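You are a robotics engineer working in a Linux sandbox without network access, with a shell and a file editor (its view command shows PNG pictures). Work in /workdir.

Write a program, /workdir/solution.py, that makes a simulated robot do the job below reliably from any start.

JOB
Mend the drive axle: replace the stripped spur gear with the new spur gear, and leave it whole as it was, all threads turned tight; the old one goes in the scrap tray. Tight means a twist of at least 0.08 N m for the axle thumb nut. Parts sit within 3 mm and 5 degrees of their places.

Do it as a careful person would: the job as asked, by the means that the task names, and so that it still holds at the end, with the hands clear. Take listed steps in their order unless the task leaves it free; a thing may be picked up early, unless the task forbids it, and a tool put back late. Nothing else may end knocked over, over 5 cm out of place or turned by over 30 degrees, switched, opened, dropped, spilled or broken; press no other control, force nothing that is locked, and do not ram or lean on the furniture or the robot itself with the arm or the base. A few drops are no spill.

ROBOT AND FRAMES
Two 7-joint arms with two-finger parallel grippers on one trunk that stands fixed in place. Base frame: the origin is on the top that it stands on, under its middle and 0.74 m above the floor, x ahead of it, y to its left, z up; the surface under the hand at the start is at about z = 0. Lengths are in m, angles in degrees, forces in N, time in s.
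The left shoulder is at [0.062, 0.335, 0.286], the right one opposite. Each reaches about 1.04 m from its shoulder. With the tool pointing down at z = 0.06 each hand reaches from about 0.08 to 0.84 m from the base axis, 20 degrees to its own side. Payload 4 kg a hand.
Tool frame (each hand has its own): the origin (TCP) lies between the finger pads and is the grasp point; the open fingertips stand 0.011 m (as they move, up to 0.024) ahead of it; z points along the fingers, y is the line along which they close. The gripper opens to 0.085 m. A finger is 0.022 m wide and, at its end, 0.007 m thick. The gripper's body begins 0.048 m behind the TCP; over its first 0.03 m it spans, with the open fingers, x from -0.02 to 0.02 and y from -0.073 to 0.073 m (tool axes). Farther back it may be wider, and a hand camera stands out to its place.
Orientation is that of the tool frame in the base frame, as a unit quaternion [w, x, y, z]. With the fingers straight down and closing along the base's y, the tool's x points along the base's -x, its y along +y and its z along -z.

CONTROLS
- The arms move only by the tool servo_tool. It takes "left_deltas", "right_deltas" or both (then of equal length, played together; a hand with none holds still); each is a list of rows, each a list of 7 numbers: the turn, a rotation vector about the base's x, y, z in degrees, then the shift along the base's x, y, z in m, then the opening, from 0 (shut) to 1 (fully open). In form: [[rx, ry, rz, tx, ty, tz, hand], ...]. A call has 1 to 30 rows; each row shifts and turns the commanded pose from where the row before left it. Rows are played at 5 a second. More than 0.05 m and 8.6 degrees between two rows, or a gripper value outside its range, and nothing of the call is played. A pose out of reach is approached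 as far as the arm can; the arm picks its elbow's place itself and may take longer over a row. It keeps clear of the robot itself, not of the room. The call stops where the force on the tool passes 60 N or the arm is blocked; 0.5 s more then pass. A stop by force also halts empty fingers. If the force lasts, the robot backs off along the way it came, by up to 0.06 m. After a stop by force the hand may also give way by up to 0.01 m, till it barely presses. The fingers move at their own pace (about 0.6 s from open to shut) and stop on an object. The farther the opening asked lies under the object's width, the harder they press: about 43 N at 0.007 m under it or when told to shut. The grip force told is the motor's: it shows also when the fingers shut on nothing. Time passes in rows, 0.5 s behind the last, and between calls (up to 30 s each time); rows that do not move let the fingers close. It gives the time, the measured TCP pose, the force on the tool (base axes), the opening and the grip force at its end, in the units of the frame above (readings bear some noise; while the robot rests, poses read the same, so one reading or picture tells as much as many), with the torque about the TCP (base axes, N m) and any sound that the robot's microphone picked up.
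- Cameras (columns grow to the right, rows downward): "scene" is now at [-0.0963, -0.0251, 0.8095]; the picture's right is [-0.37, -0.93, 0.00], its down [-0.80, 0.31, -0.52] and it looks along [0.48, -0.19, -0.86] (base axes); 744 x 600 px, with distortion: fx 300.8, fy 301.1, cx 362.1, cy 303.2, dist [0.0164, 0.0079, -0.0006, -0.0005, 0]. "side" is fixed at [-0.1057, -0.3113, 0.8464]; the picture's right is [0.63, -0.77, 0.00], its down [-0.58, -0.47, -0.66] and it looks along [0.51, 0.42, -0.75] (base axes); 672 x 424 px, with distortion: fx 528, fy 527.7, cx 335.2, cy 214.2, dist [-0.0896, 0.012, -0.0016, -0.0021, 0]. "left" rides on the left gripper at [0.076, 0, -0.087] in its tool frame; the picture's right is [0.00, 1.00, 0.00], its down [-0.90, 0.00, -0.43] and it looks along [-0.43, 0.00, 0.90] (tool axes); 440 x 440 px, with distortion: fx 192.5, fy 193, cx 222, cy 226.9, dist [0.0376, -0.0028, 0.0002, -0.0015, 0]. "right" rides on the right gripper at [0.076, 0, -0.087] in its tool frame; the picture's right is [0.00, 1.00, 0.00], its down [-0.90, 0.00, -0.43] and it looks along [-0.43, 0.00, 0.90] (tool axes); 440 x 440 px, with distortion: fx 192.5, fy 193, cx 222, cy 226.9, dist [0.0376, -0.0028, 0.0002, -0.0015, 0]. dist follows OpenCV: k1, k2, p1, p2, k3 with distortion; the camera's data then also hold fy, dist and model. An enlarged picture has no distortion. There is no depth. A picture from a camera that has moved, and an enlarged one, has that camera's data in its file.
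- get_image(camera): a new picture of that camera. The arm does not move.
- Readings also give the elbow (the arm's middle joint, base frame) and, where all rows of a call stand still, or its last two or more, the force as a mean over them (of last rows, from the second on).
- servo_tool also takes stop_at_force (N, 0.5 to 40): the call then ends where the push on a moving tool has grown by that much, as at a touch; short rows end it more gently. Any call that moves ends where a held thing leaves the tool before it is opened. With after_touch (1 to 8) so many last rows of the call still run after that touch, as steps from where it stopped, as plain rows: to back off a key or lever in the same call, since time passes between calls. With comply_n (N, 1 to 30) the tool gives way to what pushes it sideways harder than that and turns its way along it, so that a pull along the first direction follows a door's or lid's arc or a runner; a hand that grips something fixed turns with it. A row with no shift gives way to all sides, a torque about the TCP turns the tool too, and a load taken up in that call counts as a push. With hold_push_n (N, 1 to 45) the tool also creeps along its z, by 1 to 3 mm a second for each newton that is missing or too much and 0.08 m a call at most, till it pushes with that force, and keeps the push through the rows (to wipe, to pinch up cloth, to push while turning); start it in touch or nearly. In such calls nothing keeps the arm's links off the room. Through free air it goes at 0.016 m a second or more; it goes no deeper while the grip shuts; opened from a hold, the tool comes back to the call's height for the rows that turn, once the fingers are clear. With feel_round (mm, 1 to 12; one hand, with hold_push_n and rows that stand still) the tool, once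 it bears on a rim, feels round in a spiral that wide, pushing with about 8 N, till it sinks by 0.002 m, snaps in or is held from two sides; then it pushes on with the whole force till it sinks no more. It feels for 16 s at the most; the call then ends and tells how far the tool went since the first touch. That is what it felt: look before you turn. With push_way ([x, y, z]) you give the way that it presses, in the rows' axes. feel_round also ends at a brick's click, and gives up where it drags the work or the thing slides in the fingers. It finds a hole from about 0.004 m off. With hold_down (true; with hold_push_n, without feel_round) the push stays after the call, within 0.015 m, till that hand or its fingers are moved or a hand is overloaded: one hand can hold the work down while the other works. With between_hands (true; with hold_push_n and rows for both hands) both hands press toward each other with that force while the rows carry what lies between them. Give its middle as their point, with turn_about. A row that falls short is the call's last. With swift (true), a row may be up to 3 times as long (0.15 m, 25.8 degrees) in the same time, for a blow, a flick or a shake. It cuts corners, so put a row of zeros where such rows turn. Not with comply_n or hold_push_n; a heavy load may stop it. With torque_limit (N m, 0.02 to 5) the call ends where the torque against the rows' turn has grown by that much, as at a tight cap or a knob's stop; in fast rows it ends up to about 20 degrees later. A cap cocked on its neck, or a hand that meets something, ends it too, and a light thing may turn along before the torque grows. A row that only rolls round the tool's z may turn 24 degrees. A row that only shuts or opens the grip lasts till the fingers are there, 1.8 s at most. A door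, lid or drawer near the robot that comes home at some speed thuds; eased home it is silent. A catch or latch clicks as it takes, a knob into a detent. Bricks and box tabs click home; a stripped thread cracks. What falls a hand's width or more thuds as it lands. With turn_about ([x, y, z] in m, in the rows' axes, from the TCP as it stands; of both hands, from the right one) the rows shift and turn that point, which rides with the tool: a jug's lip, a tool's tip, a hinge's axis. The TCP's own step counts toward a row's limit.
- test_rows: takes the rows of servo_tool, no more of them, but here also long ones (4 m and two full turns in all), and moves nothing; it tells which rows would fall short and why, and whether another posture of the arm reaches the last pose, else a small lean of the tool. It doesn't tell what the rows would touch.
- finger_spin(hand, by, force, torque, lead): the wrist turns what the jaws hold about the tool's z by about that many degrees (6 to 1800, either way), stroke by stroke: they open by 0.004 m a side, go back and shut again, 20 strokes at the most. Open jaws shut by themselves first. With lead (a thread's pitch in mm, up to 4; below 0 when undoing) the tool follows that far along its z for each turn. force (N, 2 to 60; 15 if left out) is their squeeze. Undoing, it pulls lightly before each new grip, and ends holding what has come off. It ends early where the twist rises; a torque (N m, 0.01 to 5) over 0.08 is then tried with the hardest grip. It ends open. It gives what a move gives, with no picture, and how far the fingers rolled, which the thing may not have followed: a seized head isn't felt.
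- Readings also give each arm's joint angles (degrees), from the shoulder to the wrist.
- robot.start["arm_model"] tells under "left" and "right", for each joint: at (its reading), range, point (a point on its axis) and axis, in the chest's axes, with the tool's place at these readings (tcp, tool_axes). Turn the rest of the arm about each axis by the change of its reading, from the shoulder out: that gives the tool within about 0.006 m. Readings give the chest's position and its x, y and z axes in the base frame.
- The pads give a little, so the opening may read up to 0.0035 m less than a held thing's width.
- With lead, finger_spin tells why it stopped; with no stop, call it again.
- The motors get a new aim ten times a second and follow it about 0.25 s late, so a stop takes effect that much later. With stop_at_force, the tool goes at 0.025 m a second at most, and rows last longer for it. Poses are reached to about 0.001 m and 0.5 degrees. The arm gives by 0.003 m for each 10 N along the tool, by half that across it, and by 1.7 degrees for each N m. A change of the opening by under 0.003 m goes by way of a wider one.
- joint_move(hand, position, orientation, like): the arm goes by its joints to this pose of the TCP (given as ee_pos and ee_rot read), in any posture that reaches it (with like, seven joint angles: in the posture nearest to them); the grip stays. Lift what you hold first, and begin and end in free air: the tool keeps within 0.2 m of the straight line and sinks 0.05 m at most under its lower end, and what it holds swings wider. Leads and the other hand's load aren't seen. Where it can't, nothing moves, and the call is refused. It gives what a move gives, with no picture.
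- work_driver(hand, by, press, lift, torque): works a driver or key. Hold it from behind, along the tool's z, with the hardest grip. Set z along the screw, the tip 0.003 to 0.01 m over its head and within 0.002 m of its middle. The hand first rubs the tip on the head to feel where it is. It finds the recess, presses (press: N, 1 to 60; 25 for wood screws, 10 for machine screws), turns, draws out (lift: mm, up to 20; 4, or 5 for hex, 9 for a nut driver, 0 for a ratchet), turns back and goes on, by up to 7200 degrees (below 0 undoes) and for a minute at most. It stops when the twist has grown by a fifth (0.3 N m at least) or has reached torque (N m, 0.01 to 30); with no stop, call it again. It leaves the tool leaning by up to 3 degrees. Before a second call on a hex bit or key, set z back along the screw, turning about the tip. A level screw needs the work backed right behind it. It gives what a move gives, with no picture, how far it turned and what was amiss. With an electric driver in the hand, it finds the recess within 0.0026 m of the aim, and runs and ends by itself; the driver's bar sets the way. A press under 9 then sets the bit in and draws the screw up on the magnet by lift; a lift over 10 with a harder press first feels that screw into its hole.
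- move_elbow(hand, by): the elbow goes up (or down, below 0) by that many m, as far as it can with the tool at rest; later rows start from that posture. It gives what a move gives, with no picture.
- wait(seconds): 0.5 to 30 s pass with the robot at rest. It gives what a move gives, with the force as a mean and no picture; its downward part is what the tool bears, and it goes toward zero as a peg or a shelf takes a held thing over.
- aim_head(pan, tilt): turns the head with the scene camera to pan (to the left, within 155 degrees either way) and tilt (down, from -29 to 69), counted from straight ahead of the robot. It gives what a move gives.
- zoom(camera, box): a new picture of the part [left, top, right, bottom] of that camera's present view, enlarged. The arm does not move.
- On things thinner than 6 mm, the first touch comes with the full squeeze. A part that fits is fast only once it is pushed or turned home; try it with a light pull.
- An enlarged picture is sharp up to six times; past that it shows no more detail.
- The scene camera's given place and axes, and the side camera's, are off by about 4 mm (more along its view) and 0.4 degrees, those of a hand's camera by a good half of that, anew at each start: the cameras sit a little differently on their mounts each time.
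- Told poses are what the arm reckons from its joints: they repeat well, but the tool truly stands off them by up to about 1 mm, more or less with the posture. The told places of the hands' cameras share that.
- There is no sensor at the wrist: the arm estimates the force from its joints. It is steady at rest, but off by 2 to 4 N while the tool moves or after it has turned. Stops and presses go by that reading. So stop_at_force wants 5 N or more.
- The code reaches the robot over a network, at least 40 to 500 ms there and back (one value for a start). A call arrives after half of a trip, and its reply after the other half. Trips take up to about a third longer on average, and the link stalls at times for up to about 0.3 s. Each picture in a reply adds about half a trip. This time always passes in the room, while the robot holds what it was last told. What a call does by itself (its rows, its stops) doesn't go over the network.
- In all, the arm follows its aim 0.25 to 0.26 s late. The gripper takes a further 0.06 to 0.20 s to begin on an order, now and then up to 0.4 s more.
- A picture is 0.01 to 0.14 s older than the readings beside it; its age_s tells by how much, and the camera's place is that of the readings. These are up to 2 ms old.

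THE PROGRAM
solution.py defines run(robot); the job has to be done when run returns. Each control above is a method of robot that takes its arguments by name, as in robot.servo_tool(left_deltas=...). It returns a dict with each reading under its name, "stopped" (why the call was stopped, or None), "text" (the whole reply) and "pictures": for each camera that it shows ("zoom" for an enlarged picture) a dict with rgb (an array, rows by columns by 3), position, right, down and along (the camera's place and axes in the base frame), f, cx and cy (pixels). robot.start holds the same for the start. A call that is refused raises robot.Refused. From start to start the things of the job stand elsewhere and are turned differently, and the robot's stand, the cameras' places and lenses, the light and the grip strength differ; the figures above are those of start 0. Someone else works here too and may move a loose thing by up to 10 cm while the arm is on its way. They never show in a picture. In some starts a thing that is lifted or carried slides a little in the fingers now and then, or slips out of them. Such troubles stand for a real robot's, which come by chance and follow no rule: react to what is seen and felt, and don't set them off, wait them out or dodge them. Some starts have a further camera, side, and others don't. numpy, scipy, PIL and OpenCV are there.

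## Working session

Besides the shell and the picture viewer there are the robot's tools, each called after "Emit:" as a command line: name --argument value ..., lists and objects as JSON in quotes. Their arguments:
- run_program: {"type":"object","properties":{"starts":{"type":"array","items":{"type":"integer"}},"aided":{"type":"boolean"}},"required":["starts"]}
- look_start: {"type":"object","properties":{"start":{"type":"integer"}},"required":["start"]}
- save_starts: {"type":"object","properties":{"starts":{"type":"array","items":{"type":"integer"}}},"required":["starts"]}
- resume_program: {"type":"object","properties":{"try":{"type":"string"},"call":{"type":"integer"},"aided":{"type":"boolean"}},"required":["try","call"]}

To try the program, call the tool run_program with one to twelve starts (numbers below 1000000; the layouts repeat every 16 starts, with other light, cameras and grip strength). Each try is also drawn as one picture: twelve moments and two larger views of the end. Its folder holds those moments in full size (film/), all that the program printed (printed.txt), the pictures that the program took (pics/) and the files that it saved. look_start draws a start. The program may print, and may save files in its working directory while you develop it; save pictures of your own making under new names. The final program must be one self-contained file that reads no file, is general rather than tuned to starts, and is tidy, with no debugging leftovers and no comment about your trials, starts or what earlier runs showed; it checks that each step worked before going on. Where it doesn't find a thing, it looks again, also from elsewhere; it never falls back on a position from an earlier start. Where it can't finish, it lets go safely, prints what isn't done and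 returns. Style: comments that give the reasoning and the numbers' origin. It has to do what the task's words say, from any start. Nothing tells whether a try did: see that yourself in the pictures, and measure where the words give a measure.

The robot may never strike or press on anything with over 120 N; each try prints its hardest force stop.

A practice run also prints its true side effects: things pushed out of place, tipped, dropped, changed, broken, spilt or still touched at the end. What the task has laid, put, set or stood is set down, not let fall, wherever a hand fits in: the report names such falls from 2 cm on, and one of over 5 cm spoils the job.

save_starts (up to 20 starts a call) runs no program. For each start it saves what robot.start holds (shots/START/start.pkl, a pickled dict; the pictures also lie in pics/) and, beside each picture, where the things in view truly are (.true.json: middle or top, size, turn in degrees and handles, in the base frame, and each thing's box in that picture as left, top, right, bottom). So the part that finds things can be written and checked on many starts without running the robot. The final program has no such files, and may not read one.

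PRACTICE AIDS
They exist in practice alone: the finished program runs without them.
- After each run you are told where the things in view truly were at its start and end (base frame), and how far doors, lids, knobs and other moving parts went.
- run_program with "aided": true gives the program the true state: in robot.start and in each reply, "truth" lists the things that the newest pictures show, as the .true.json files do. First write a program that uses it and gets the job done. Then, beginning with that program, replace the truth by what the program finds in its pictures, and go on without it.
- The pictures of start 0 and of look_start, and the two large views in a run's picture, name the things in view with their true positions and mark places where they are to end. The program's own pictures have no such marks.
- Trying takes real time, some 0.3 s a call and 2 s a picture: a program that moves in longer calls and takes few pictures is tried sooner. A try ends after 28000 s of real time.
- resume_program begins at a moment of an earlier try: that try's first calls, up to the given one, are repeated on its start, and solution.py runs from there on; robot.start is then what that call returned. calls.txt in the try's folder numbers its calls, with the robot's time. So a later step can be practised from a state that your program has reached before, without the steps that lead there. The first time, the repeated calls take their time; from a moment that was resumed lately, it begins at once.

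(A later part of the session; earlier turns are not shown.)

```bash
cd /workdir; cp dev/final_b.py solution.py; cat src/00_head.py src/10_shapes.py
```

```text
"""Mend the drive axle: swap the stripped spur gear for the new one.

The axle stands upright in a clamp.  Its leaflet gives the order from below: spur gear,
drive hub, foam wheel, thrust cone, thumb nut.  One arm takes the parts off, stands them
on free bench, lays the old gear in the scrap tray and builds the axle up again.

All parts are bodies of revolution, so one tool finds them everywhere: the edges that a
part would show in some pose are matched with the edges in enlarged pictures.  Only the
sizes of things are known beforehand; where they stand comes from the pictures.

Each step ends with a check, by sight or by touch, and can be begun again from whatever
state a mishap has left: a part that slipped out or was moved is looked for and fetched,
by the other arm if it has rolled out of the working one's reach.

Lengths are in metres and angles in degrees, but the parts' drawings are in millimetres.
"""
import math
from collections import namedtuple
from contextlib import suppress
from functools import cache

import cv2
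import numpy as np
from scipy import ndimage
from scipy.optimize import least_squares
from scipy.spatial.transform import Rotation

MM = 0.001
X, Y, Z = np.eye(3)
ZERO = np.zeros(3)
UPRIGHT = np.eye(3)


class Trouble(Exception):
    """A step did not work; the state of the job must be looked at anew."""


class OutOfReach(Trouble):
    """No way of holding the hand gets it there."""


class Pose(namedtuple("Pose", "axes origin")):
    """A frame: its axes, as the columns of a matrix, and its origin."""

    def place(self, points):
        return points @ self.axes.T + self.origin

    def then(self, other):
        return Pose(self.axes @ other.axes, self.place(other.origin))

    def inverse(self):
        return Pose(self.axes.T, -self.origin @ self.axes)

    def shifted(self, by):
        return Pose(self.axes, self.origin + by)

    def at_height(self, z):
        return Pose(self.axes, at(self.origin, z))


def turn(axis, degrees=1.0):
    """The matrix of a turn about a unit axis, or of a rotation vector given alone."""
    return Rotation.from_rotvec(np.asarray(axis, float) * degrees, degrees=True).as_matrix()


def rotvec(matrix):
    return Rotation.from_matrix(matrix).as_rotvec(degrees=True)


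def heading(vector):
    return math.degrees(math.atan2(vector[1], vector[0]))


def wrap(angle, period=360.0):
    return (angle + period / 2) % period - period / 2


def at(point, z):
    return np.array([point[0], point[1], z], float)


def apart(a, b):
    """Distance as seen from above."""
    return math.hypot(a[0] - b[0], a[1] - b[1])


def swing(a, b):
    """The angle between two poses."""
    return np.linalg.norm(rotvec(a.axes @ b.axes.T))


def tilt_of(axes):
    """The angle of a frame's z from straight up."""
    return math.degrees(math.acos(np.clip(axes[2, 2], -1, 1)))


def fingertip(opening):
    """How far the fingertips stand ahead of the TCP (gauged against the bench top)."""
    return float(np.interp(opening, [0.017, 0.027, 0.048, 0.060, 0.085],
                           [0.0244, 0.0241, 0.0220, 0.0194, 0.0113]))


# ---------------------------------------------------------------- the parts' shapes

class Shape:
    """A body of revolution about z, with its foot at z = 0.

    outlines: closed (radius, height) polygons of its cross-section;
    rings: (radius, height, weight) of the circles that show as edges;
    spots: (count, pitch radius, radius, height) of a circle of holes or dots.
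    """
    CELL = 0.1 * MM

    def __init__(self, outlines, rings, spots=()):
        self.outlines, self.rings, self.spots = outlines, list(rings), list(spots)
        corners = np.concatenate(outlines) * MM
        self.radius, self.height = corners.max(axis=0)
        self.hull = np.array([r * turn(Z, angle)[0] + z * Z for r, z in corners for angle in range(0, 360, 15)])
        self.period = 360.0 / spots[0][0] if spots else None
        self.solid, self.circles = self.cross_section(), self.circle_points()
        # Outlines run up their outer side, so the rising stretches are the outer walls.
        self.walls = [np.array([*a, *b]) * MM for outline in outlines
                      for a, b in zip(outline, outline[1:]) if b[1] - a[1] > 3]

    def cross_section(self):
        """The material on a grid of height by radius, pared by 0.2 mm so that no edge hides itself."""
        solid = np.zeros((int(self.height / self.CELL) + 3, int(self.radius / self.CELL) + 3), np.uint8)
        for outline in self.outlines:
            cv2.fillPoly(solid, [np.round(np.array(outline) * MM / self.CELL).astype(np.int32)], 1)
        solid[0] = 0
        return cv2.erode(solid, np.ones((5, 5), np.uint8))

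    def circle_points(self):
        """Points along the rings and spots, 1 to 2 mm apart, with their tangents and weights."""
        circles = [(0.0, 0.0, r, z, weight, int(16 + 2.5 * r)) for r, z, weight in self.rings]
        for count, pitch, r, z in self.spots:
            circles += [(pitch * math.cos(a), pitch * math.sin(a), r, z, 1.0, 14)
                        for a in np.arange(count) * 2 * math.pi / count]
        points, tangents, weights = [], [], []
        for x, y, r, z, weight, count in circles:
            a = np.arange(count) * 2 * math.pi / count
            points.append(np.stack([x + r * np.cos(a), y + r * np.sin(a), z + 0 * a], 1) * MM)
            tangents.append(np.stack([-np.sin(a), np.cos(a), 0 * a], 1))
            weights.append(np.full(count, weight))
        return [np.concatenate(v) for v in (points, tangents, weights)]

    def edges(self, eye):
        """Points, tangents and weights of the edges that an eye at this place sees."""
        points, tangents, weights = ([v] for v in self.circles)
        # Seen from the side, the rings fall onto a few lines, which must not count many times over.
        above = abs(eye[2] - self.height / 2) / np.linalg.norm(eye)
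        weights[0] = weights[0] * np.clip(2 * above, 0.25, 1)
        # Each wall adds the two lines along which the sight grazes it.
        for r0, z0, r1, z1 in self.walls:
            slope = (r1 - r0) / (z1 - z0)
            grazing = (r0 + slope * (eye[2] - z0)) / max(math.hypot(eye[0], eye[1]), 1e-6)
            if abs(grazing) >= 1:
                continue
            z = np.linspace(z0, z1, int(5 + (z1 - z0) / (2 * MM)))[1:-1]
            r = r0 + slope * (z - z0)
            for side in (-1, 1):
                a = math.atan2(eye[1], eye[0]) + side * math.acos(grazing)
                points.append(np.stack([r * math.cos(a), r * math.sin(a), z], 1))
                tangents.append(np.tile([slope * math.cos(a), slope * math.sin(a), 1.0], (len(z), 1)))
                weights.append(np.ones(len(z)))
        points, tangents, weights = (np.concatenate(v) for v in (points, tangents, weights))
        # A point is hidden if its ray to the eye passes through material.
        rays = eye - points
        rays /= np.linalg.norm(rays, axis=1, keepdims=True)
        steps = np.geomspace(0.5 * MM, self.height + 2 * self.radius, 50)
        probes = points[:, None] + rays[:, None] * steps[:, None]
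        rows = np.clip(probes[..., 2] / self.CELL, 0, len(self.solid) - 1).astype(int)
        columns = np.minimum(np.hypot(probes[..., 0], probes[..., 1]) / self.CELL, self.solid.shape[1] - 1)
        seen = ~self.solid[rows, columns.astype(int)].any(axis=1)
        return points[seen], tangents[seen], weights[seen]


def stacked(shown, hiding=()):
    """One shape from (shape, height) pairs on one axis; those hiding show no rings."""
    outlines = [[(r, z + lift / MM) for r, z in outline]
                for shape, lift in [*shown, *hiding] for outline in shape.outlines]
    rings = [(r, z + lift / MM, weight) for shape, lift in shown for r, z, weight in shape.rings]
    spots = [(*spot[:3], spot[3] + lift / MM) for shape, lift in shown for spot in shape.spots]
    whole = Shape(outlines, rings, spots)
    whole.walls = [wall + [0, lift, 0, lift] for shape, lift in shown for wall in shape.walls]
    return whole


# The drawings are measured from rectified close-ups; sharp edges weigh more than rounded ones.
NUT_SHAPE = Shape([[(6.9, 0), (6.9, 2.5), (8.8, 2.5), (8.8, 11), (2.95, 11), (2.95, 0)]],
                  [(8.8, 11, 1), (2.9, 11, 2), (8.8, 2.5, 1), (6.8, 0.1, 1.5), (2.95, 0, 1.5)])
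CONE_SHAPE = Shape([[(8, 0), (8, 8.8), (5.55, 13.8), (3.5, 13.8), (3.5, 0)]],
                   [(5.53, 13.8, 1.5), (3.52, 13.4, 1.5), (8.03, 0.1, 1), (3.5, 0, 1.5)])
WHEEL_SHAPE = Shape([[(25.9, 0), (25.9, 33.9), (16.5, 33.9), (16.5, 29.9), (5.9, 29.9), (5.9, 0)]],
                    [(18.05, 33.9, 1.5), (16.5, 33.9, 0.7), (5.9, 29.8, 1.5), (25.5, 33.1, 0.3),
                     (25.95, 1.6, 0.5), (18.05, 0, 1.5), (5.9, 0, 1.5)], [(6, 12.8, 2.3, 29.9)])
HUB_SHAPE = Shape([[(14, 0), (14, 2.4), (13.5, 3), (9, 3), (9, 11.4), (8.5, 12), (5.5, 12), (5.5, 18.3),
                    (5, 19), (4, 19), (3.5, 18.5), (3.5, 0)]],
                  [(13.9, 0.1, 1), (14, 2.4, 1), (13.5, 3.1, 0.4), (9, 3.1, 0.4), (9, 11.4, 0.8), (8.5, 11.9, 0.4),
                   (5.5, 12.3, 0.4), (5.5, 18.3, 1), (5, 19, 0.5), (3.5, 18.5, 2), (3.5, 0, 1.5)])
GEAR_SHAPE = Shape([[(10.6, 0), (10.6, 3.5), (23.5, 3.5), (23.5, 9.6), (3.6, 9.6), (3.6, 0)]],
                   [(3.6, 9.6, 1.5), (3.6, 0, 1.5), (10.6, 0, 1)], [(8, 18, 2.1, 9.6), (8, 18, 2.1, 3.5)])
# From afar the teeth blur into a plain rim.
FAR_GEAR_SHAPE = Shape(GEAR_SHAPE.outlines, GEAR_SHAPE.rings + [(23.5, 10, 1), (23.5, 3.5, 1)], GEAR_SHAPE.spots)
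SHAFT_SHAPE = Shape([[(3.17, 50), (3.17, 111), (2.4, 112), (2.4, 124.5), (1.7, 126), (0, 126), (0, 50)]],
                    [(1.7, 126, 1), (2.4, 112, 1)])
# What shows of the whole axle from above, with the parts at their heights over the bench.
AXLE_SHAPE = stacked([(WHEEL_SHAPE, 0.072), (NUT_SHAPE, 0.1162)], [(CONE_SHAPE, 0.102)])
```

```bash
cd /workdir; cat src/20_view.py src/30_arm.py
```

```text
# ---------------------------------------------------------------- pictures and edge fits

# match: the share of the expected edges that are there.  It is 0.7 to 0.9 for a part in plain
# view and 0.2 to 0.4 for chance edges; the wider the search, the better chance can do.
Fit = namedtuple("Fit", "pose match")
MATCH_ANYWHERE = 0.7
MATCH_NEARBY = 0.48
MATCH_IN_HAND = 0.35  # the fingers shade it, and the grip already tells that it is there
FAINTEST_EDGE = 0.02  # a change of brightness by 2 % a pixel; shadows' borders are softer


class View:
    """An enlarged picture (these have no distortion) with its camera's pose."""

    def __init__(self, picture, tool=None, opening=0.0):
        self.rgb = picture["rgb"]
        self.size = np.array(self.rgb.shape[1::-1])
        self.f, self.centre = picture["f"], np.array([picture["cx"], picture["cy"]])
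        self.told = camera_pose(picture)
        self.axes, self.eye = self.told
        self.tool, self.opening = tool, opening
        # In logarithms an edge is as strong in the hand's shadow as in full light.
        self.shades = cv2.GaussianBlur(np.log(self.rgb.astype(np.float32) + 25), (0, 0), 1.0)
        self.gx, self.gy = (cv2.Sobel(self.shades, cv2.CV_32F, *way, scale=0.125) for way in ((1, 0), (0, 1)))
        xx, yy, xy = (self.gx ** 2).sum(2), (self.gy ** 2).sum(2), (self.gx * self.gy).sum(2)
        self.strength = np.sqrt(xx + yy)
        self.grain = max(3.0 * float(np.median(self.strength)), 0.008)  # most pixels show only noise
        # The edges' doubled angle ignores which side is the brighter; clutter sums to nothing.
        self.field = np.dstack([xx - yy, 2 * xy]) / (xx + yy + self.grain ** 2)[..., None]

    def correct(self, mount):
        """Apply the mount's error: a shift in mm and a turn in degrees, in the camera's axes."""
        self.eye = self.told.origin + self.told.axes @ mount[:3] * MM
        self.axes = self.told.axes @ turn(mount[3:])
        return self

    def marks(self, before=None):
        """The pixels with an edge; given the same view from earlier on, those with something new."""
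        faintest = max(self.grain, FAINTEST_EDGE)
        if before is None:
            return self.strength > faintest
        recoloured = np.abs(self.shades - before.shades).max(axis=2) > 0.6  # more than an arm's shadow does
        return recoloured | (self.strength > faintest + 1.5 * cv2.dilate(before.strength, np.ones((3, 3), np.uint8)))

    def pixels(self, points):
        local = (points - self.eye) @ self.axes
        return self.f * local[..., :2] / np.maximum(local[..., 2:], 1e-3) + self.centre

    def on_level(self, pixels, z):
        """Where the rays of these pixels meet the level z."""
        flat = (np.asarray(pixels, float) - self.centre) / self.f
        rays = np.concatenate([flat, np.ones_like(flat[..., :1])], -1) @ self.axes.T
        return self.eye + rays * (z - self.eye[2]) / np.minimum(rays[..., 2:], -1e-3)

    def shows(self, points):
        """Which points lie in the picture and are not behind this camera's own fingers."""
        pixels = self.pixels(points)
        shown = ((pixels > 3) & (pixels < self.size - 4)).all(axis=-1)
        if self.tool is not None:
            eye = (self.eye - self.tool.origin) @ self.tool.axes
            rays = (points - self.eye) @ self.tool.axes + 1e-9
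            pad, tip = self.opening / 2 - 0.4 * MM, fingertip(self.opening)
            # The gripper's body, then each pad and its linkage, all a little oversize.
            boxes = [[(-0.022, -0.075, -0.08), (0.022, 0.075, -0.046)]]
            for side in (-1, 1):
                boxes.append([(-0.012, side * pad, -0.05), (0.012, side * (pad + 0.009), tip + MM)])
                boxes.append([(-0.015, side * (pad + 0.006), -0.05), (0.015, side * (pad + 0.03), tip - 0.017)])
            for box in np.array(boxes):
                cuts = np.array([(corner - eye) / rays for corner in box])
                enters, leaves = cuts.min(axis=0).max(axis=-1), cuts.max(axis=0).min(axis=-1)
                shown &= (enters > leaves) | (enters > 1)
        return shown

    def expected(self, shape, pose):
        """The shape's edges in this picture: its own points, pixels, normals and weights."""
        own, tangents, weights = shape.edges((self.eye - pose.origin) @ pose.axes)
        points = pose.place(own)
        pixels = self.pixels(points)
        along = self.pixels(points + 1e-4 * tangents @ pose.axes.T) - pixels
        normals = along[:, ::-1] * [1, -1] / (np.linalg.norm(along, axis=1, keepdims=True) + 1e-12)
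        shown = self.shows(points)
        shown &= shown.mean() > 0.5  # a scrap of a shape would match almost anywhere
        return own[shown], pixels[shown], normals[shown], weights[shown]

    def nearest_edges(self, pixels, normals, reach):
        """Along each normal: how far off the likeliest edge lies, and how clear it is (0 to 1)."""
        offsets = np.arange(-reach - 1, reach + 1.1, 0.5)
        probes = (pixels[:, None] + normals[:, None] * offsets[:, None]).astype(np.float32)
        gx, gy = (cv2.remap(g, probes, None, cv2.INTER_LINEAR) for g in (self.gx, self.gy))
        across = ((gx * normals[:, :1, None] + gy * normals[:, 1:, None]) ** 2).sum(2)
        total = (gx ** 2 + gy ** 2).sum(2)
        clear = (across / (total + self.grain ** 2) * across / (total + 1e-12))[:, 1:-1]
        before, here, after = across[:, :-2], across[:, 1:-1], across[:, 2:]
        clear = clear * ((here >= before) & (here > after))
        # Of several edges a nearer one is preferred, and a stronger one only slightly.
        best = np.argmax(clear * here ** 0.15 * np.exp(-0.7 * (offsets[1:-1] / reach) ** 2), axis=1)
        before, here, after, clear = (v[np.arange(len(best)), best] for v in (before, here, after, clear))
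        vertex = np.clip(0.5 * (after - before) / (2 * here - before - after + 1e-12), -1, 1)
        return offsets[1:-1][best] + 0.5 * vertex, clear

    def match(self, shape, pose):
        """The share of the shape's edges that the picture shows within a pixel."""
        _, pixels, normals, weights = self.expected(shape, pose)
        if len(pixels) < 20:
            return 0.0
        return float(np.average(self.nearest_edges(pixels, normals, 1.0)[1], weights=weights))

    def sweep(self, shape, pose, reach, blur=1.5):
        """Slide the shape's edges over the picture by up to reach pixels: best score and shift."""
        _, pixels, normals, weights = self.expected(shape, pose)
        if len(pixels) < 20:
            return -1.0, np.zeros(2)
        cells = np.round(pixels).astype(int)
        low, high = cells.min(axis=0) - 5, cells.max(axis=0) + 6
        doubled = np.stack([normals[:, 0] ** 2 - normals[:, 1] ** 2, 2 * normals.prod(axis=1)], 1)
        template = np.zeros((*(high - low)[::-1], 2), np.float32)
        np.add.at(template, tuple((cells - low).T[::-1]), doubled * (weights / weights.sum())[:, None])
        reach = int(reach)
        cut = np.float32([[1, 0, reach - low[0]], [0, 1, reach - low[1]]])
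        window = cv2.warpAffine(self.field, cut, tuple(int(n) for n in high - low + 2 * reach))
        scores = cv2.matchTemplate(window, cv2.GaussianBlur(template, (0, 0), blur), cv2.TM_CCORR)
        _, score, _, where = cv2.minMaxLoc(scores)
        return score, np.array(where, float) - reach


def refine(shape, views, place, spread, reaches=(6, 4, 2.5, 2)):
    """Fit the numbers x, from zero on, so that the shape at place(x) meets the pictures' edges.

    spread says how large each number may be expected to be; it holds those that the
    pictures leave open.  The edges are sought anew within each of the narrowing reaches
    (pixels).  Returns the fit and x.
    """
    spread = np.array(spread, float)
    x = np.zeros(len(spread))
    for reach in reaches:
        pose, found = place(x), []
        for view in views:
            own, pixels, normals, weights = view.expected(shape, pose)
            if len(own) >= 20:
                offsets, clear = view.nearest_edges(pixels, normals, reach)
                found.append((view, own, pixels + normals * offsets[:, None], normals, weights * clear))

        def misses(x):
            pose, rows = place(x), [x / spread]
            for view, own, edge, normals, weights in found:
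                miss = ((view.pixels(pose.place(own)) - edge) * normals).sum(axis=1)
                # Cauchy's loss: an edge that belongs to something else pulls little.
                rows.append(np.sign(miss) * np.sqrt(2 * weights * np.log1p((3 * miss / reach) ** 2)))
            return np.concatenate(rows)

        x = least_squares(misses, x, max_nfev=8).x
    pose = place(x)
    return Fit(pose, float(np.mean([view.match(shape, pose) for view in views]))), x


def best_of(fits):
    return max(fits, key=lambda fit: fit.match, default=Fit(None, 0.0))


def spins(shape, pose, step):
    """The pose turned about its own axis through all that looks different."""
    angles = np.arange(0, shape.period, step) if shape.period else [0.0]
    return [Pose(pose.axes @ turn(Z, angle), pose.origin) for angle in angles]


def middle_of(shape, pose):
    return pose.origin + pose.axes[:, 2] * shape.height / 2


def resting(shape, axes, point):
    """The shape with these axes, lying on the level of a point and with its middle over it."""
    middle = axes[:, 2] * shape.height / 2
    return Pose(axes, point - at(middle, (shape.hull @ axes[2]).min()))


def grounded(shape, view, pose, level):
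    """The pose moved along the line of sight till it rests on a level, which is surer than a fitted depth."""
    height = middle_of(shape, resting(shape, pose.axes, level * Z))[2]
    return resting(shape, pose.axes, at(view.on_level(view.pixels(middle_of(shape, pose)), height), level))


def slide_to_match(shape, view, poses, reach, level=True):
    """For each pose its best place within reach, on its level or else at its depth; the best first."""
    ranked = []
    for pose in poses:
        mark = pose.origin + pose.axes @ shape.edges((view.eye - pose.origin) @ pose.axes)[0].mean(axis=0)
        score, shift = view.sweep(shape, pose, reach * view.f / np.linalg.norm(mark - view.eye))
        if level:
            moved = view.on_level(view.pixels(mark) + shift, mark[2]) - mark
        else:
            moved = view.axes[:, :2] @ shift * ((mark - view.eye) @ view.axes[:, 2]) / view.f
        ranked.append(Fit(pose.shifted(moved), score))
    return sorted(ranked, key=lambda fit: -fit.match)


def locate(shape, view, pose, reach, level=True, lean=0.01):
    """Find a shape near a pose, resting on that level or else free; it may lean by some degrees."""
    poses = [spun.shifted(depth * MM * view.axes[:, 2])
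             for depth in ([0] if level else range(-6, 7, 3)) for spun in spins(shape, pose, 4.0)]
    pose = slide_to_match(shape, view, poses, reach, level)[0].pose
    # Perspective changes with the place, so a second, short sweep follows.
    pose = slide_to_match(shape, view, spins(shape, pose, 3.0), min(reach, 3 * MM), level)[0].pose
    frame = UPRIGHT if level else pose.axes
    return refine(shape, [view], lambda x: Pose(turn(frame @ x[3:]) @ pose.axes, pose.origin + x[:3] * MM),
                  [3, 3, 0.01 if level else 3, lean, lean, 5])[0]


def scan(shape, view, likely=lambda pose: True):
    """Search a whole picture for a shape that stands on the bench where likely(pose) holds.

    Within a tile of 110 pixels the perspective hardly changes, so one sweep serves each.
    """
    hits = []
    for column in range(60, view.size[0], 110):
        for row in range(60, view.size[1], 110):
            seed = at(view.on_level([column, row], shape.height), 0)
            if apart(seed, view.eye) < 0.9:
                reach = 70 * np.linalg.norm(seed - view.eye) / view.f
                hits += slide_to_match(shape, view, spins(shape, Pose(UPRIGHT, seed), 10), reach)[:3]
    poses = []
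    for pose, _ in sorted(hits, key=lambda fit: -fit.match):
        if len(poses) < 8 and likely(pose) and all(apart(pose.origin, other.origin) > 0.015 for other in poses):
            poses.append(pose)
    return sorted((locate(shape, view, pose, 4 * MM) for pose in poses), key=lambda fit: -fit.match)


def patches(shape, view, mask):
    """Rough poses for a shape, however it lies, at the patches of a mask that are about its size."""
    mask = cv2.morphologyEx(mask.astype(np.uint8), cv2.MORPH_CLOSE, np.ones((5, 5), np.uint8))
    for box in cv2.connectedComponentsWithStats(mask)[2][1:]:
        point = view.on_level(box[:2] + box[2:4] / 2, shape.height / 2)
        narrow, wide = np.sort(box[2:4]) * np.linalg.norm(point - view.eye) / view.f / shape.radius
        if narrow > 0.8 and 1.4 < wide < 5:  # in radii; its shadow may add to the patch
            yield Pose(UPRIGHT, at(point, 0))


def camera_pose(picture):
    axes = np.array([picture["right"], picture["down"], picture["along"]]).T
    return Pose(Rotation.from_matrix(axes).as_matrix(), np.array(picture["position"], float))


def enlarge(robot, camera, lens, point, radius):
    """An enlarged picture of what lies within radius of a point given in the camera's axes."""
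    depth = max(point[2], 0.02)
    flat = point[:2] / depth
    square = min(flat @ flat, 3.0)
    k1, k2 = lens.get("dist", (0, 0))[:2]
    size = np.array(lens["rgb"].shape[1::-1])
    # The box is given in the distorted view; more than six times enlarged, it gains nothing.
    half = size * np.clip(lens["f"] * radius * math.sqrt(1 + square) / depth / size.min(), 1 / 12, 1 / 2)
    centre = lens["f"] * flat * (1 + k1 * square + k2 * square ** 2) + [lens["cx"], lens["cy"]]
    centre = np.clip(centre, half, size - half)
    box = [int(edge) for edge in (*(centre - half), *(centre + half))]
    return robot.zoom(camera=camera, box=box)["pictures"]["zoom"]


# ---------------------------------------------------------------- the arm

WIDEST = 0.085
TRAVEL = 0.178  # a part hangs about 0.03 m under the TCP, and so clears the axle's tip by 0.02 m
SAG = 0.05  # a move by the joints may sink that far under its lower end
TOUCH = 7  # N; the force is misread by up to 4 N while the tool moves


def attitude(yaw, lean=0.0):
    """Tool axes: fingers down and the camera's side facing yaw; a lean raises that side."""
    return turn(Z, yaw) @ np.diag([1.0, -1.0, -1.0]) @ turn(Y, lean)


class Arm:
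    """One arm: its readings, the pose it was told to take, its moves and its camera."""

    def __init__(self, robot, side):
        self.robot, self.side, self.reply = robot, side, robot.start
        self.model = {key: np.array(value, float) for key, value in robot.start["arm_model"][side].items()}
        self.chest = Pose(np.array(robot.start["chest axes"]).T, np.array(robot.start["chest position"]))
        self.shoulder = self.chest.place(self.model["point"][0])
        self.sense = self.model["axis"][0, 2]  # the two arms count their joints in opposite senses
        self.lens = robot.start["pictures"][side]
        self.camera = self.tool.inverse().then(camera_pose(self.lens))
        self.mount = np.zeros(6)
        self.aim, self.grip = self.tool, WIDEST
        self.home = self.sense * self.outward(self.aim.origin)  # parked this way, it stays on its own side

    def reading(self, name):
        return np.array(self.reply[f"{self.side}_{name}"], float)

    @property
    def tool(self):
        return Pose(Rotation.from_quat(np.roll(self.reading("ee_rot"), -1)).as_matrix(), self.reading("ee_pos"))

    @property
    def opening(self):
        return float(self.reading("opening"))

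    @property
    def gripping(self):
        """The fingers are never told to shut fully, so they press only with something between them."""
        return self.reading("grasp_force") > 8 and self.opening > 4 * MM

    def look(self, point, radius):
        local = self.tool.then(self.camera).inverse().place(point)
        picture = enlarge(self.robot, self.side, self.lens, local, radius)
        tool = camera_pose(picture).then(self.camera.inverse())
        return View(picture, tool, self.opening).correct(self.mount)

    # Postures

    def links(self, joints):
        """The joints' points and axes, and the tool's pose, at these joint angles."""
        frame, points, axes = self.chest, [], []
        for axis, point, angle in zip(self.model["axis"], self.model["point"], joints - self.model["at"]):
            points.append(frame.place(point))
            axes.append(frame.axes @ axis)
            rotation = turn(axis, angle)
            frame = frame.then(Pose(rotation, point - rotation @ point))
        return np.array(points), np.array(axes), frame.then(Pose(self.model["tool_axes"].T, self.model["tcp"]))

    def strain(self, points):
        """With the fingers down, the arm works well 0.32 to 0.62 m off its shoulder: how far outside of that?"""
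        return np.maximum(np.abs(np.linalg.norm((points - self.shoulder)[..., :2], axis=-1) - 0.47) - 0.15, 0)

    def outward(self, point):
        """The yaw at which the last joint stands in the middle of its range."""
        return heading(point - self.shoulder)

    def twist(self, pose):
        """How far a pose has the last joint turned from that middle."""
        return wrap(heading(pose.axes[:, 1]) + 90 - self.outward(pose.origin))

    def posture(self, pose):
        """Joint angles for a pose with the elbow straight up, or None if it is out of reach so."""
        joints = np.array([self.sense * self.outward(pose.origin), 30, 0, 100, 0, 50, self.sense * self.twist(pose)])
        free = [0, 1, 3, 4, 5, 6]  # the third joint would swing the elbow sideways
        for _ in range(25):  # Newton's method, from a half-bent arm on
            points, axes, tool = self.links(joints)
            error = np.r_[pose.origin - tool.origin, np.radians(rotvec(pose.axes @ tool.axes.T))]
            if np.abs(error).max() < MM:
                low, high = self.model["range"].T
                within = (joints > low + 5).all() and (joints < high - 5).all()
                # A straight elbow or wrist would be singular.
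                return joints if within and joints[3] > 25 and joints[5] > 15 else None
            jacobian = np.hstack([np.cross(axes, tool.origin - points), axes])[free].T
            step = np.degrees(np.linalg.solve(jacobian.T @ jacobian + 1e-4 * np.eye(6), jacobian.T @ error))
            joints[free] += step * min(1.0, 20 / np.abs(step).max())
        return None

    def take_posture(self, joints, pose=None):
        """Go by the joints.  A posture is only a convenience: refused, the arm stays as it is."""
        pose = pose or self.links(np.array(joints, float))[2]
        try:
            self.reply = self.robot.joint_move(
                hand=self.side, position=pose.origin.tolist(), like=[float(angle) for angle in joints],
                orientation=np.roll(Rotation.from_matrix(pose.axes).as_quat(), 1).tolist())
        except self.robot.Refused:
            return
        self.aim = self.tool

    @property
    def parked(self):
        return self.aim.origin[2] > 0.6  # parked, the TCP is at about 0.85 m; at work, under 0.3 m

    def park(self):
        """Raise the hand above the head: out of its view and of the other arm's way."""
        self.rise(TRAVEL + SAG)
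        self.take_posture([self.home, 0, 0, 15, 0, 105, self.reading("joint angles")[6]])

    # Moves

    def deltas(self, rows):
        return {f"{self.side}_deltas": [[*map(float, row), self.grip / WIDEST] for row in rows]}

    def play(self, rows, **options):
        self.reply = self.robot.servo_tool(**self.deltas(rows), **options)

    def give_up(self, why):
        """After a stop the robot goes on from where the tool is, so the aim must do the same."""
        self.aim = self.tool
        raise Trouble(f"the arm did not get there ({why})")

    def rows(self, pose, step, degrees=8):
        """Equal rows, of at most this step and turn (8.6 is allowed), that lead straight to a pose."""
        start = self.aim
        # The yaw is interpolated by itself, so that the wrist never turns through its stop.
        wound = self.sense * self.reading("joint angles")[6]
        yaws = [self.outward(start.origin) + wound + wrap(self.twist(start) - wound),
                self.outward(pose.origin) + self.twist(pose)]
        leans = [rotvec(attitude(yaw).T @ end.axes) for yaw, end in zip(yaws, (start, pose))]
        way = pose.origin - start.origin
        angle = abs(yaws[1] - yaws[0]) + np.linalg.norm(leans[1] - leans[0])
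        count = max(1, math.ceil(np.linalg.norm(way) / step), math.ceil(angle / degrees))
        axes = [attitude(yaw) @ turn(lean)
                for yaw, lean in zip(np.linspace(*yaws, count + 1), np.linspace(*leans, count + 1))]
        return [[*rotvec(after @ before.T), *way / count] for before, after in zip(axes, axes[1:])]

    def reaches(self, pose):
        """Whether the arm can go up, across and down to a pose without meeting itself or a stop."""
        above = pose.at_height(TRAVEL)
        # The last joint turns by 175 degrees either way; 45 are kept for the elbow's drift.
        if abs(self.twist(pose)) > 130 or any(self.posture(end) is None for end in (pose, above)):
            return False
        up = max(TRAVEL - self.aim.origin[2], 0) * Z
        rows = [[0, 0, 0, *up], *self.rows(above.shifted(-up), 0.1, 20), [0, 0, 0, *pose.origin - above.origin]]
        return "fall short" not in self.robot.test_rows(**self.deltas(rows))["text"]

    def move(self, pose, step=0.03, force=None):
        """Go straight to a pose.  With a force, stop at a touch and tell whether there was one."""
        rows, start, way = self.rows(pose, step), self.aim.origin, pose.origin - self.aim.origin
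        for first in range(0, len(rows), 30):
            self.play(rows[first:first + 30], **({"stop_at_force": force} if force else {}))
            stopped = self.reply["stopped"] or ("out of reach" if "out of reach" in self.reply["text"] else None)
            if stopped and force and "force" in stopped:
                self.aim = Pose(pose.axes, start + way * (way @ (self.tool.origin - start)) / (way @ way + 1e-12))
                return True
            if stopped:
                self.give_up(stopped)
        self.aim = pose
        return False

    def rest(self):
        """The arm creeps for a moment after a move, and a picture is older than its readings."""
        self.play([np.zeros(6)] * 2)

    def settle(self):
        """A pose is reached to 1 mm, but a bore clears the shaft by 0.35 mm: take out the rest."""
        for _ in range(3):
            miss, skew = self.aim.origin - self.tool.origin, rotvec(self.aim.axes @ self.tool.axes.T)
            if np.abs(miss).max() < 0.35 * MM and np.abs(skew).max() < 0.5:
                return
            if np.linalg.norm(miss) > 0.02 or np.linalg.norm(skew) > 8:
                self.give_up("it stands far off its aim")
            self.play([0.8 * np.r_[skew, miss]] + [np.zeros(6)] * 2)

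    def lower(self, z):
        """Sink to a height, and tell whether a touch came first.  At 0.01 m/s a stop is 2.5 mm late."""
        if self.move(self.aim.at_height(z), 2 * MM, TOUCH):
            return True
        held_back = self.tool.origin[2] > z + 2 * MM  # a touch in the last rows has not built up the force
        if held_back:
            self.move(self.aim.at_height(self.tool.origin[2]))
        return held_back

    def rise(self, z=TRAVEL):
        if self.aim.origin[2] < z - MM:
            self.move(self.aim.at_height(z), 0.025)

    def travel(self, pose):
        """Go up and across to above a pose."""
        above = pose.at_height(max(pose.origin[2], TRAVEL))
        high = above.shifted(SAG * Z)
        joints = self.posture(high)
        if joints is not None and self.parked:
            self.take_posture(joints, high)
        self.rise()
        self.move(above)
        # The elbow drifts sideways as the hand turns; it is put back up when it has gone far.
        if joints is not None and np.abs(joints - self.reading("joint angles"))[:3].max() > 45:
            self.move(high)
            self.take_posture(joints, high)
            self.move(above)

    def fingers(self, opening):
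        self.grip = float(np.clip(opening, 0, WIDEST))
        self.rest()

    def stir(self):
        """Circle about the aim by 1.5 and then by 2.5 mm; the joints' friction swallows 0.5 mm of that."""
        circles = [radius * MM * turn(Z, angle) @ X for radius in (1.5, 2.5) for angle in range(0, 361, 30)]
        self.play([[*ZERO, *step] for step in np.diff([ZERO, *circles, ZERO], axis=0)])
        if self.reply["stopped"]:
            self.give_up(self.reply["stopped"])

    def feel(self):
        """Let a held part that bears on a rim feel its way down; a hole is found from 4 mm off."""
        self.play([np.zeros(6)] * 2, hold_push_n=12, feel_round=4, push_way=[0, 0, -1])
        self.aim = Pose(self.aim.axes, self.tool.origin)

    def spin(self, degrees, **options):
        """Turn the nut between the fingers; tells why the turning stopped, if it did."""
        self.reply = self.robot.finger_spin(hand=self.side, by=degrees, **options)
        self.aim = Pose(attitude(heading(self.tool.axes[:, 0])), at(self.aim.origin, self.tool.origin[2]))
        self.grip = 0.0 if self.gripping else self.opening
        return self.reply["stopped"] or ""
```

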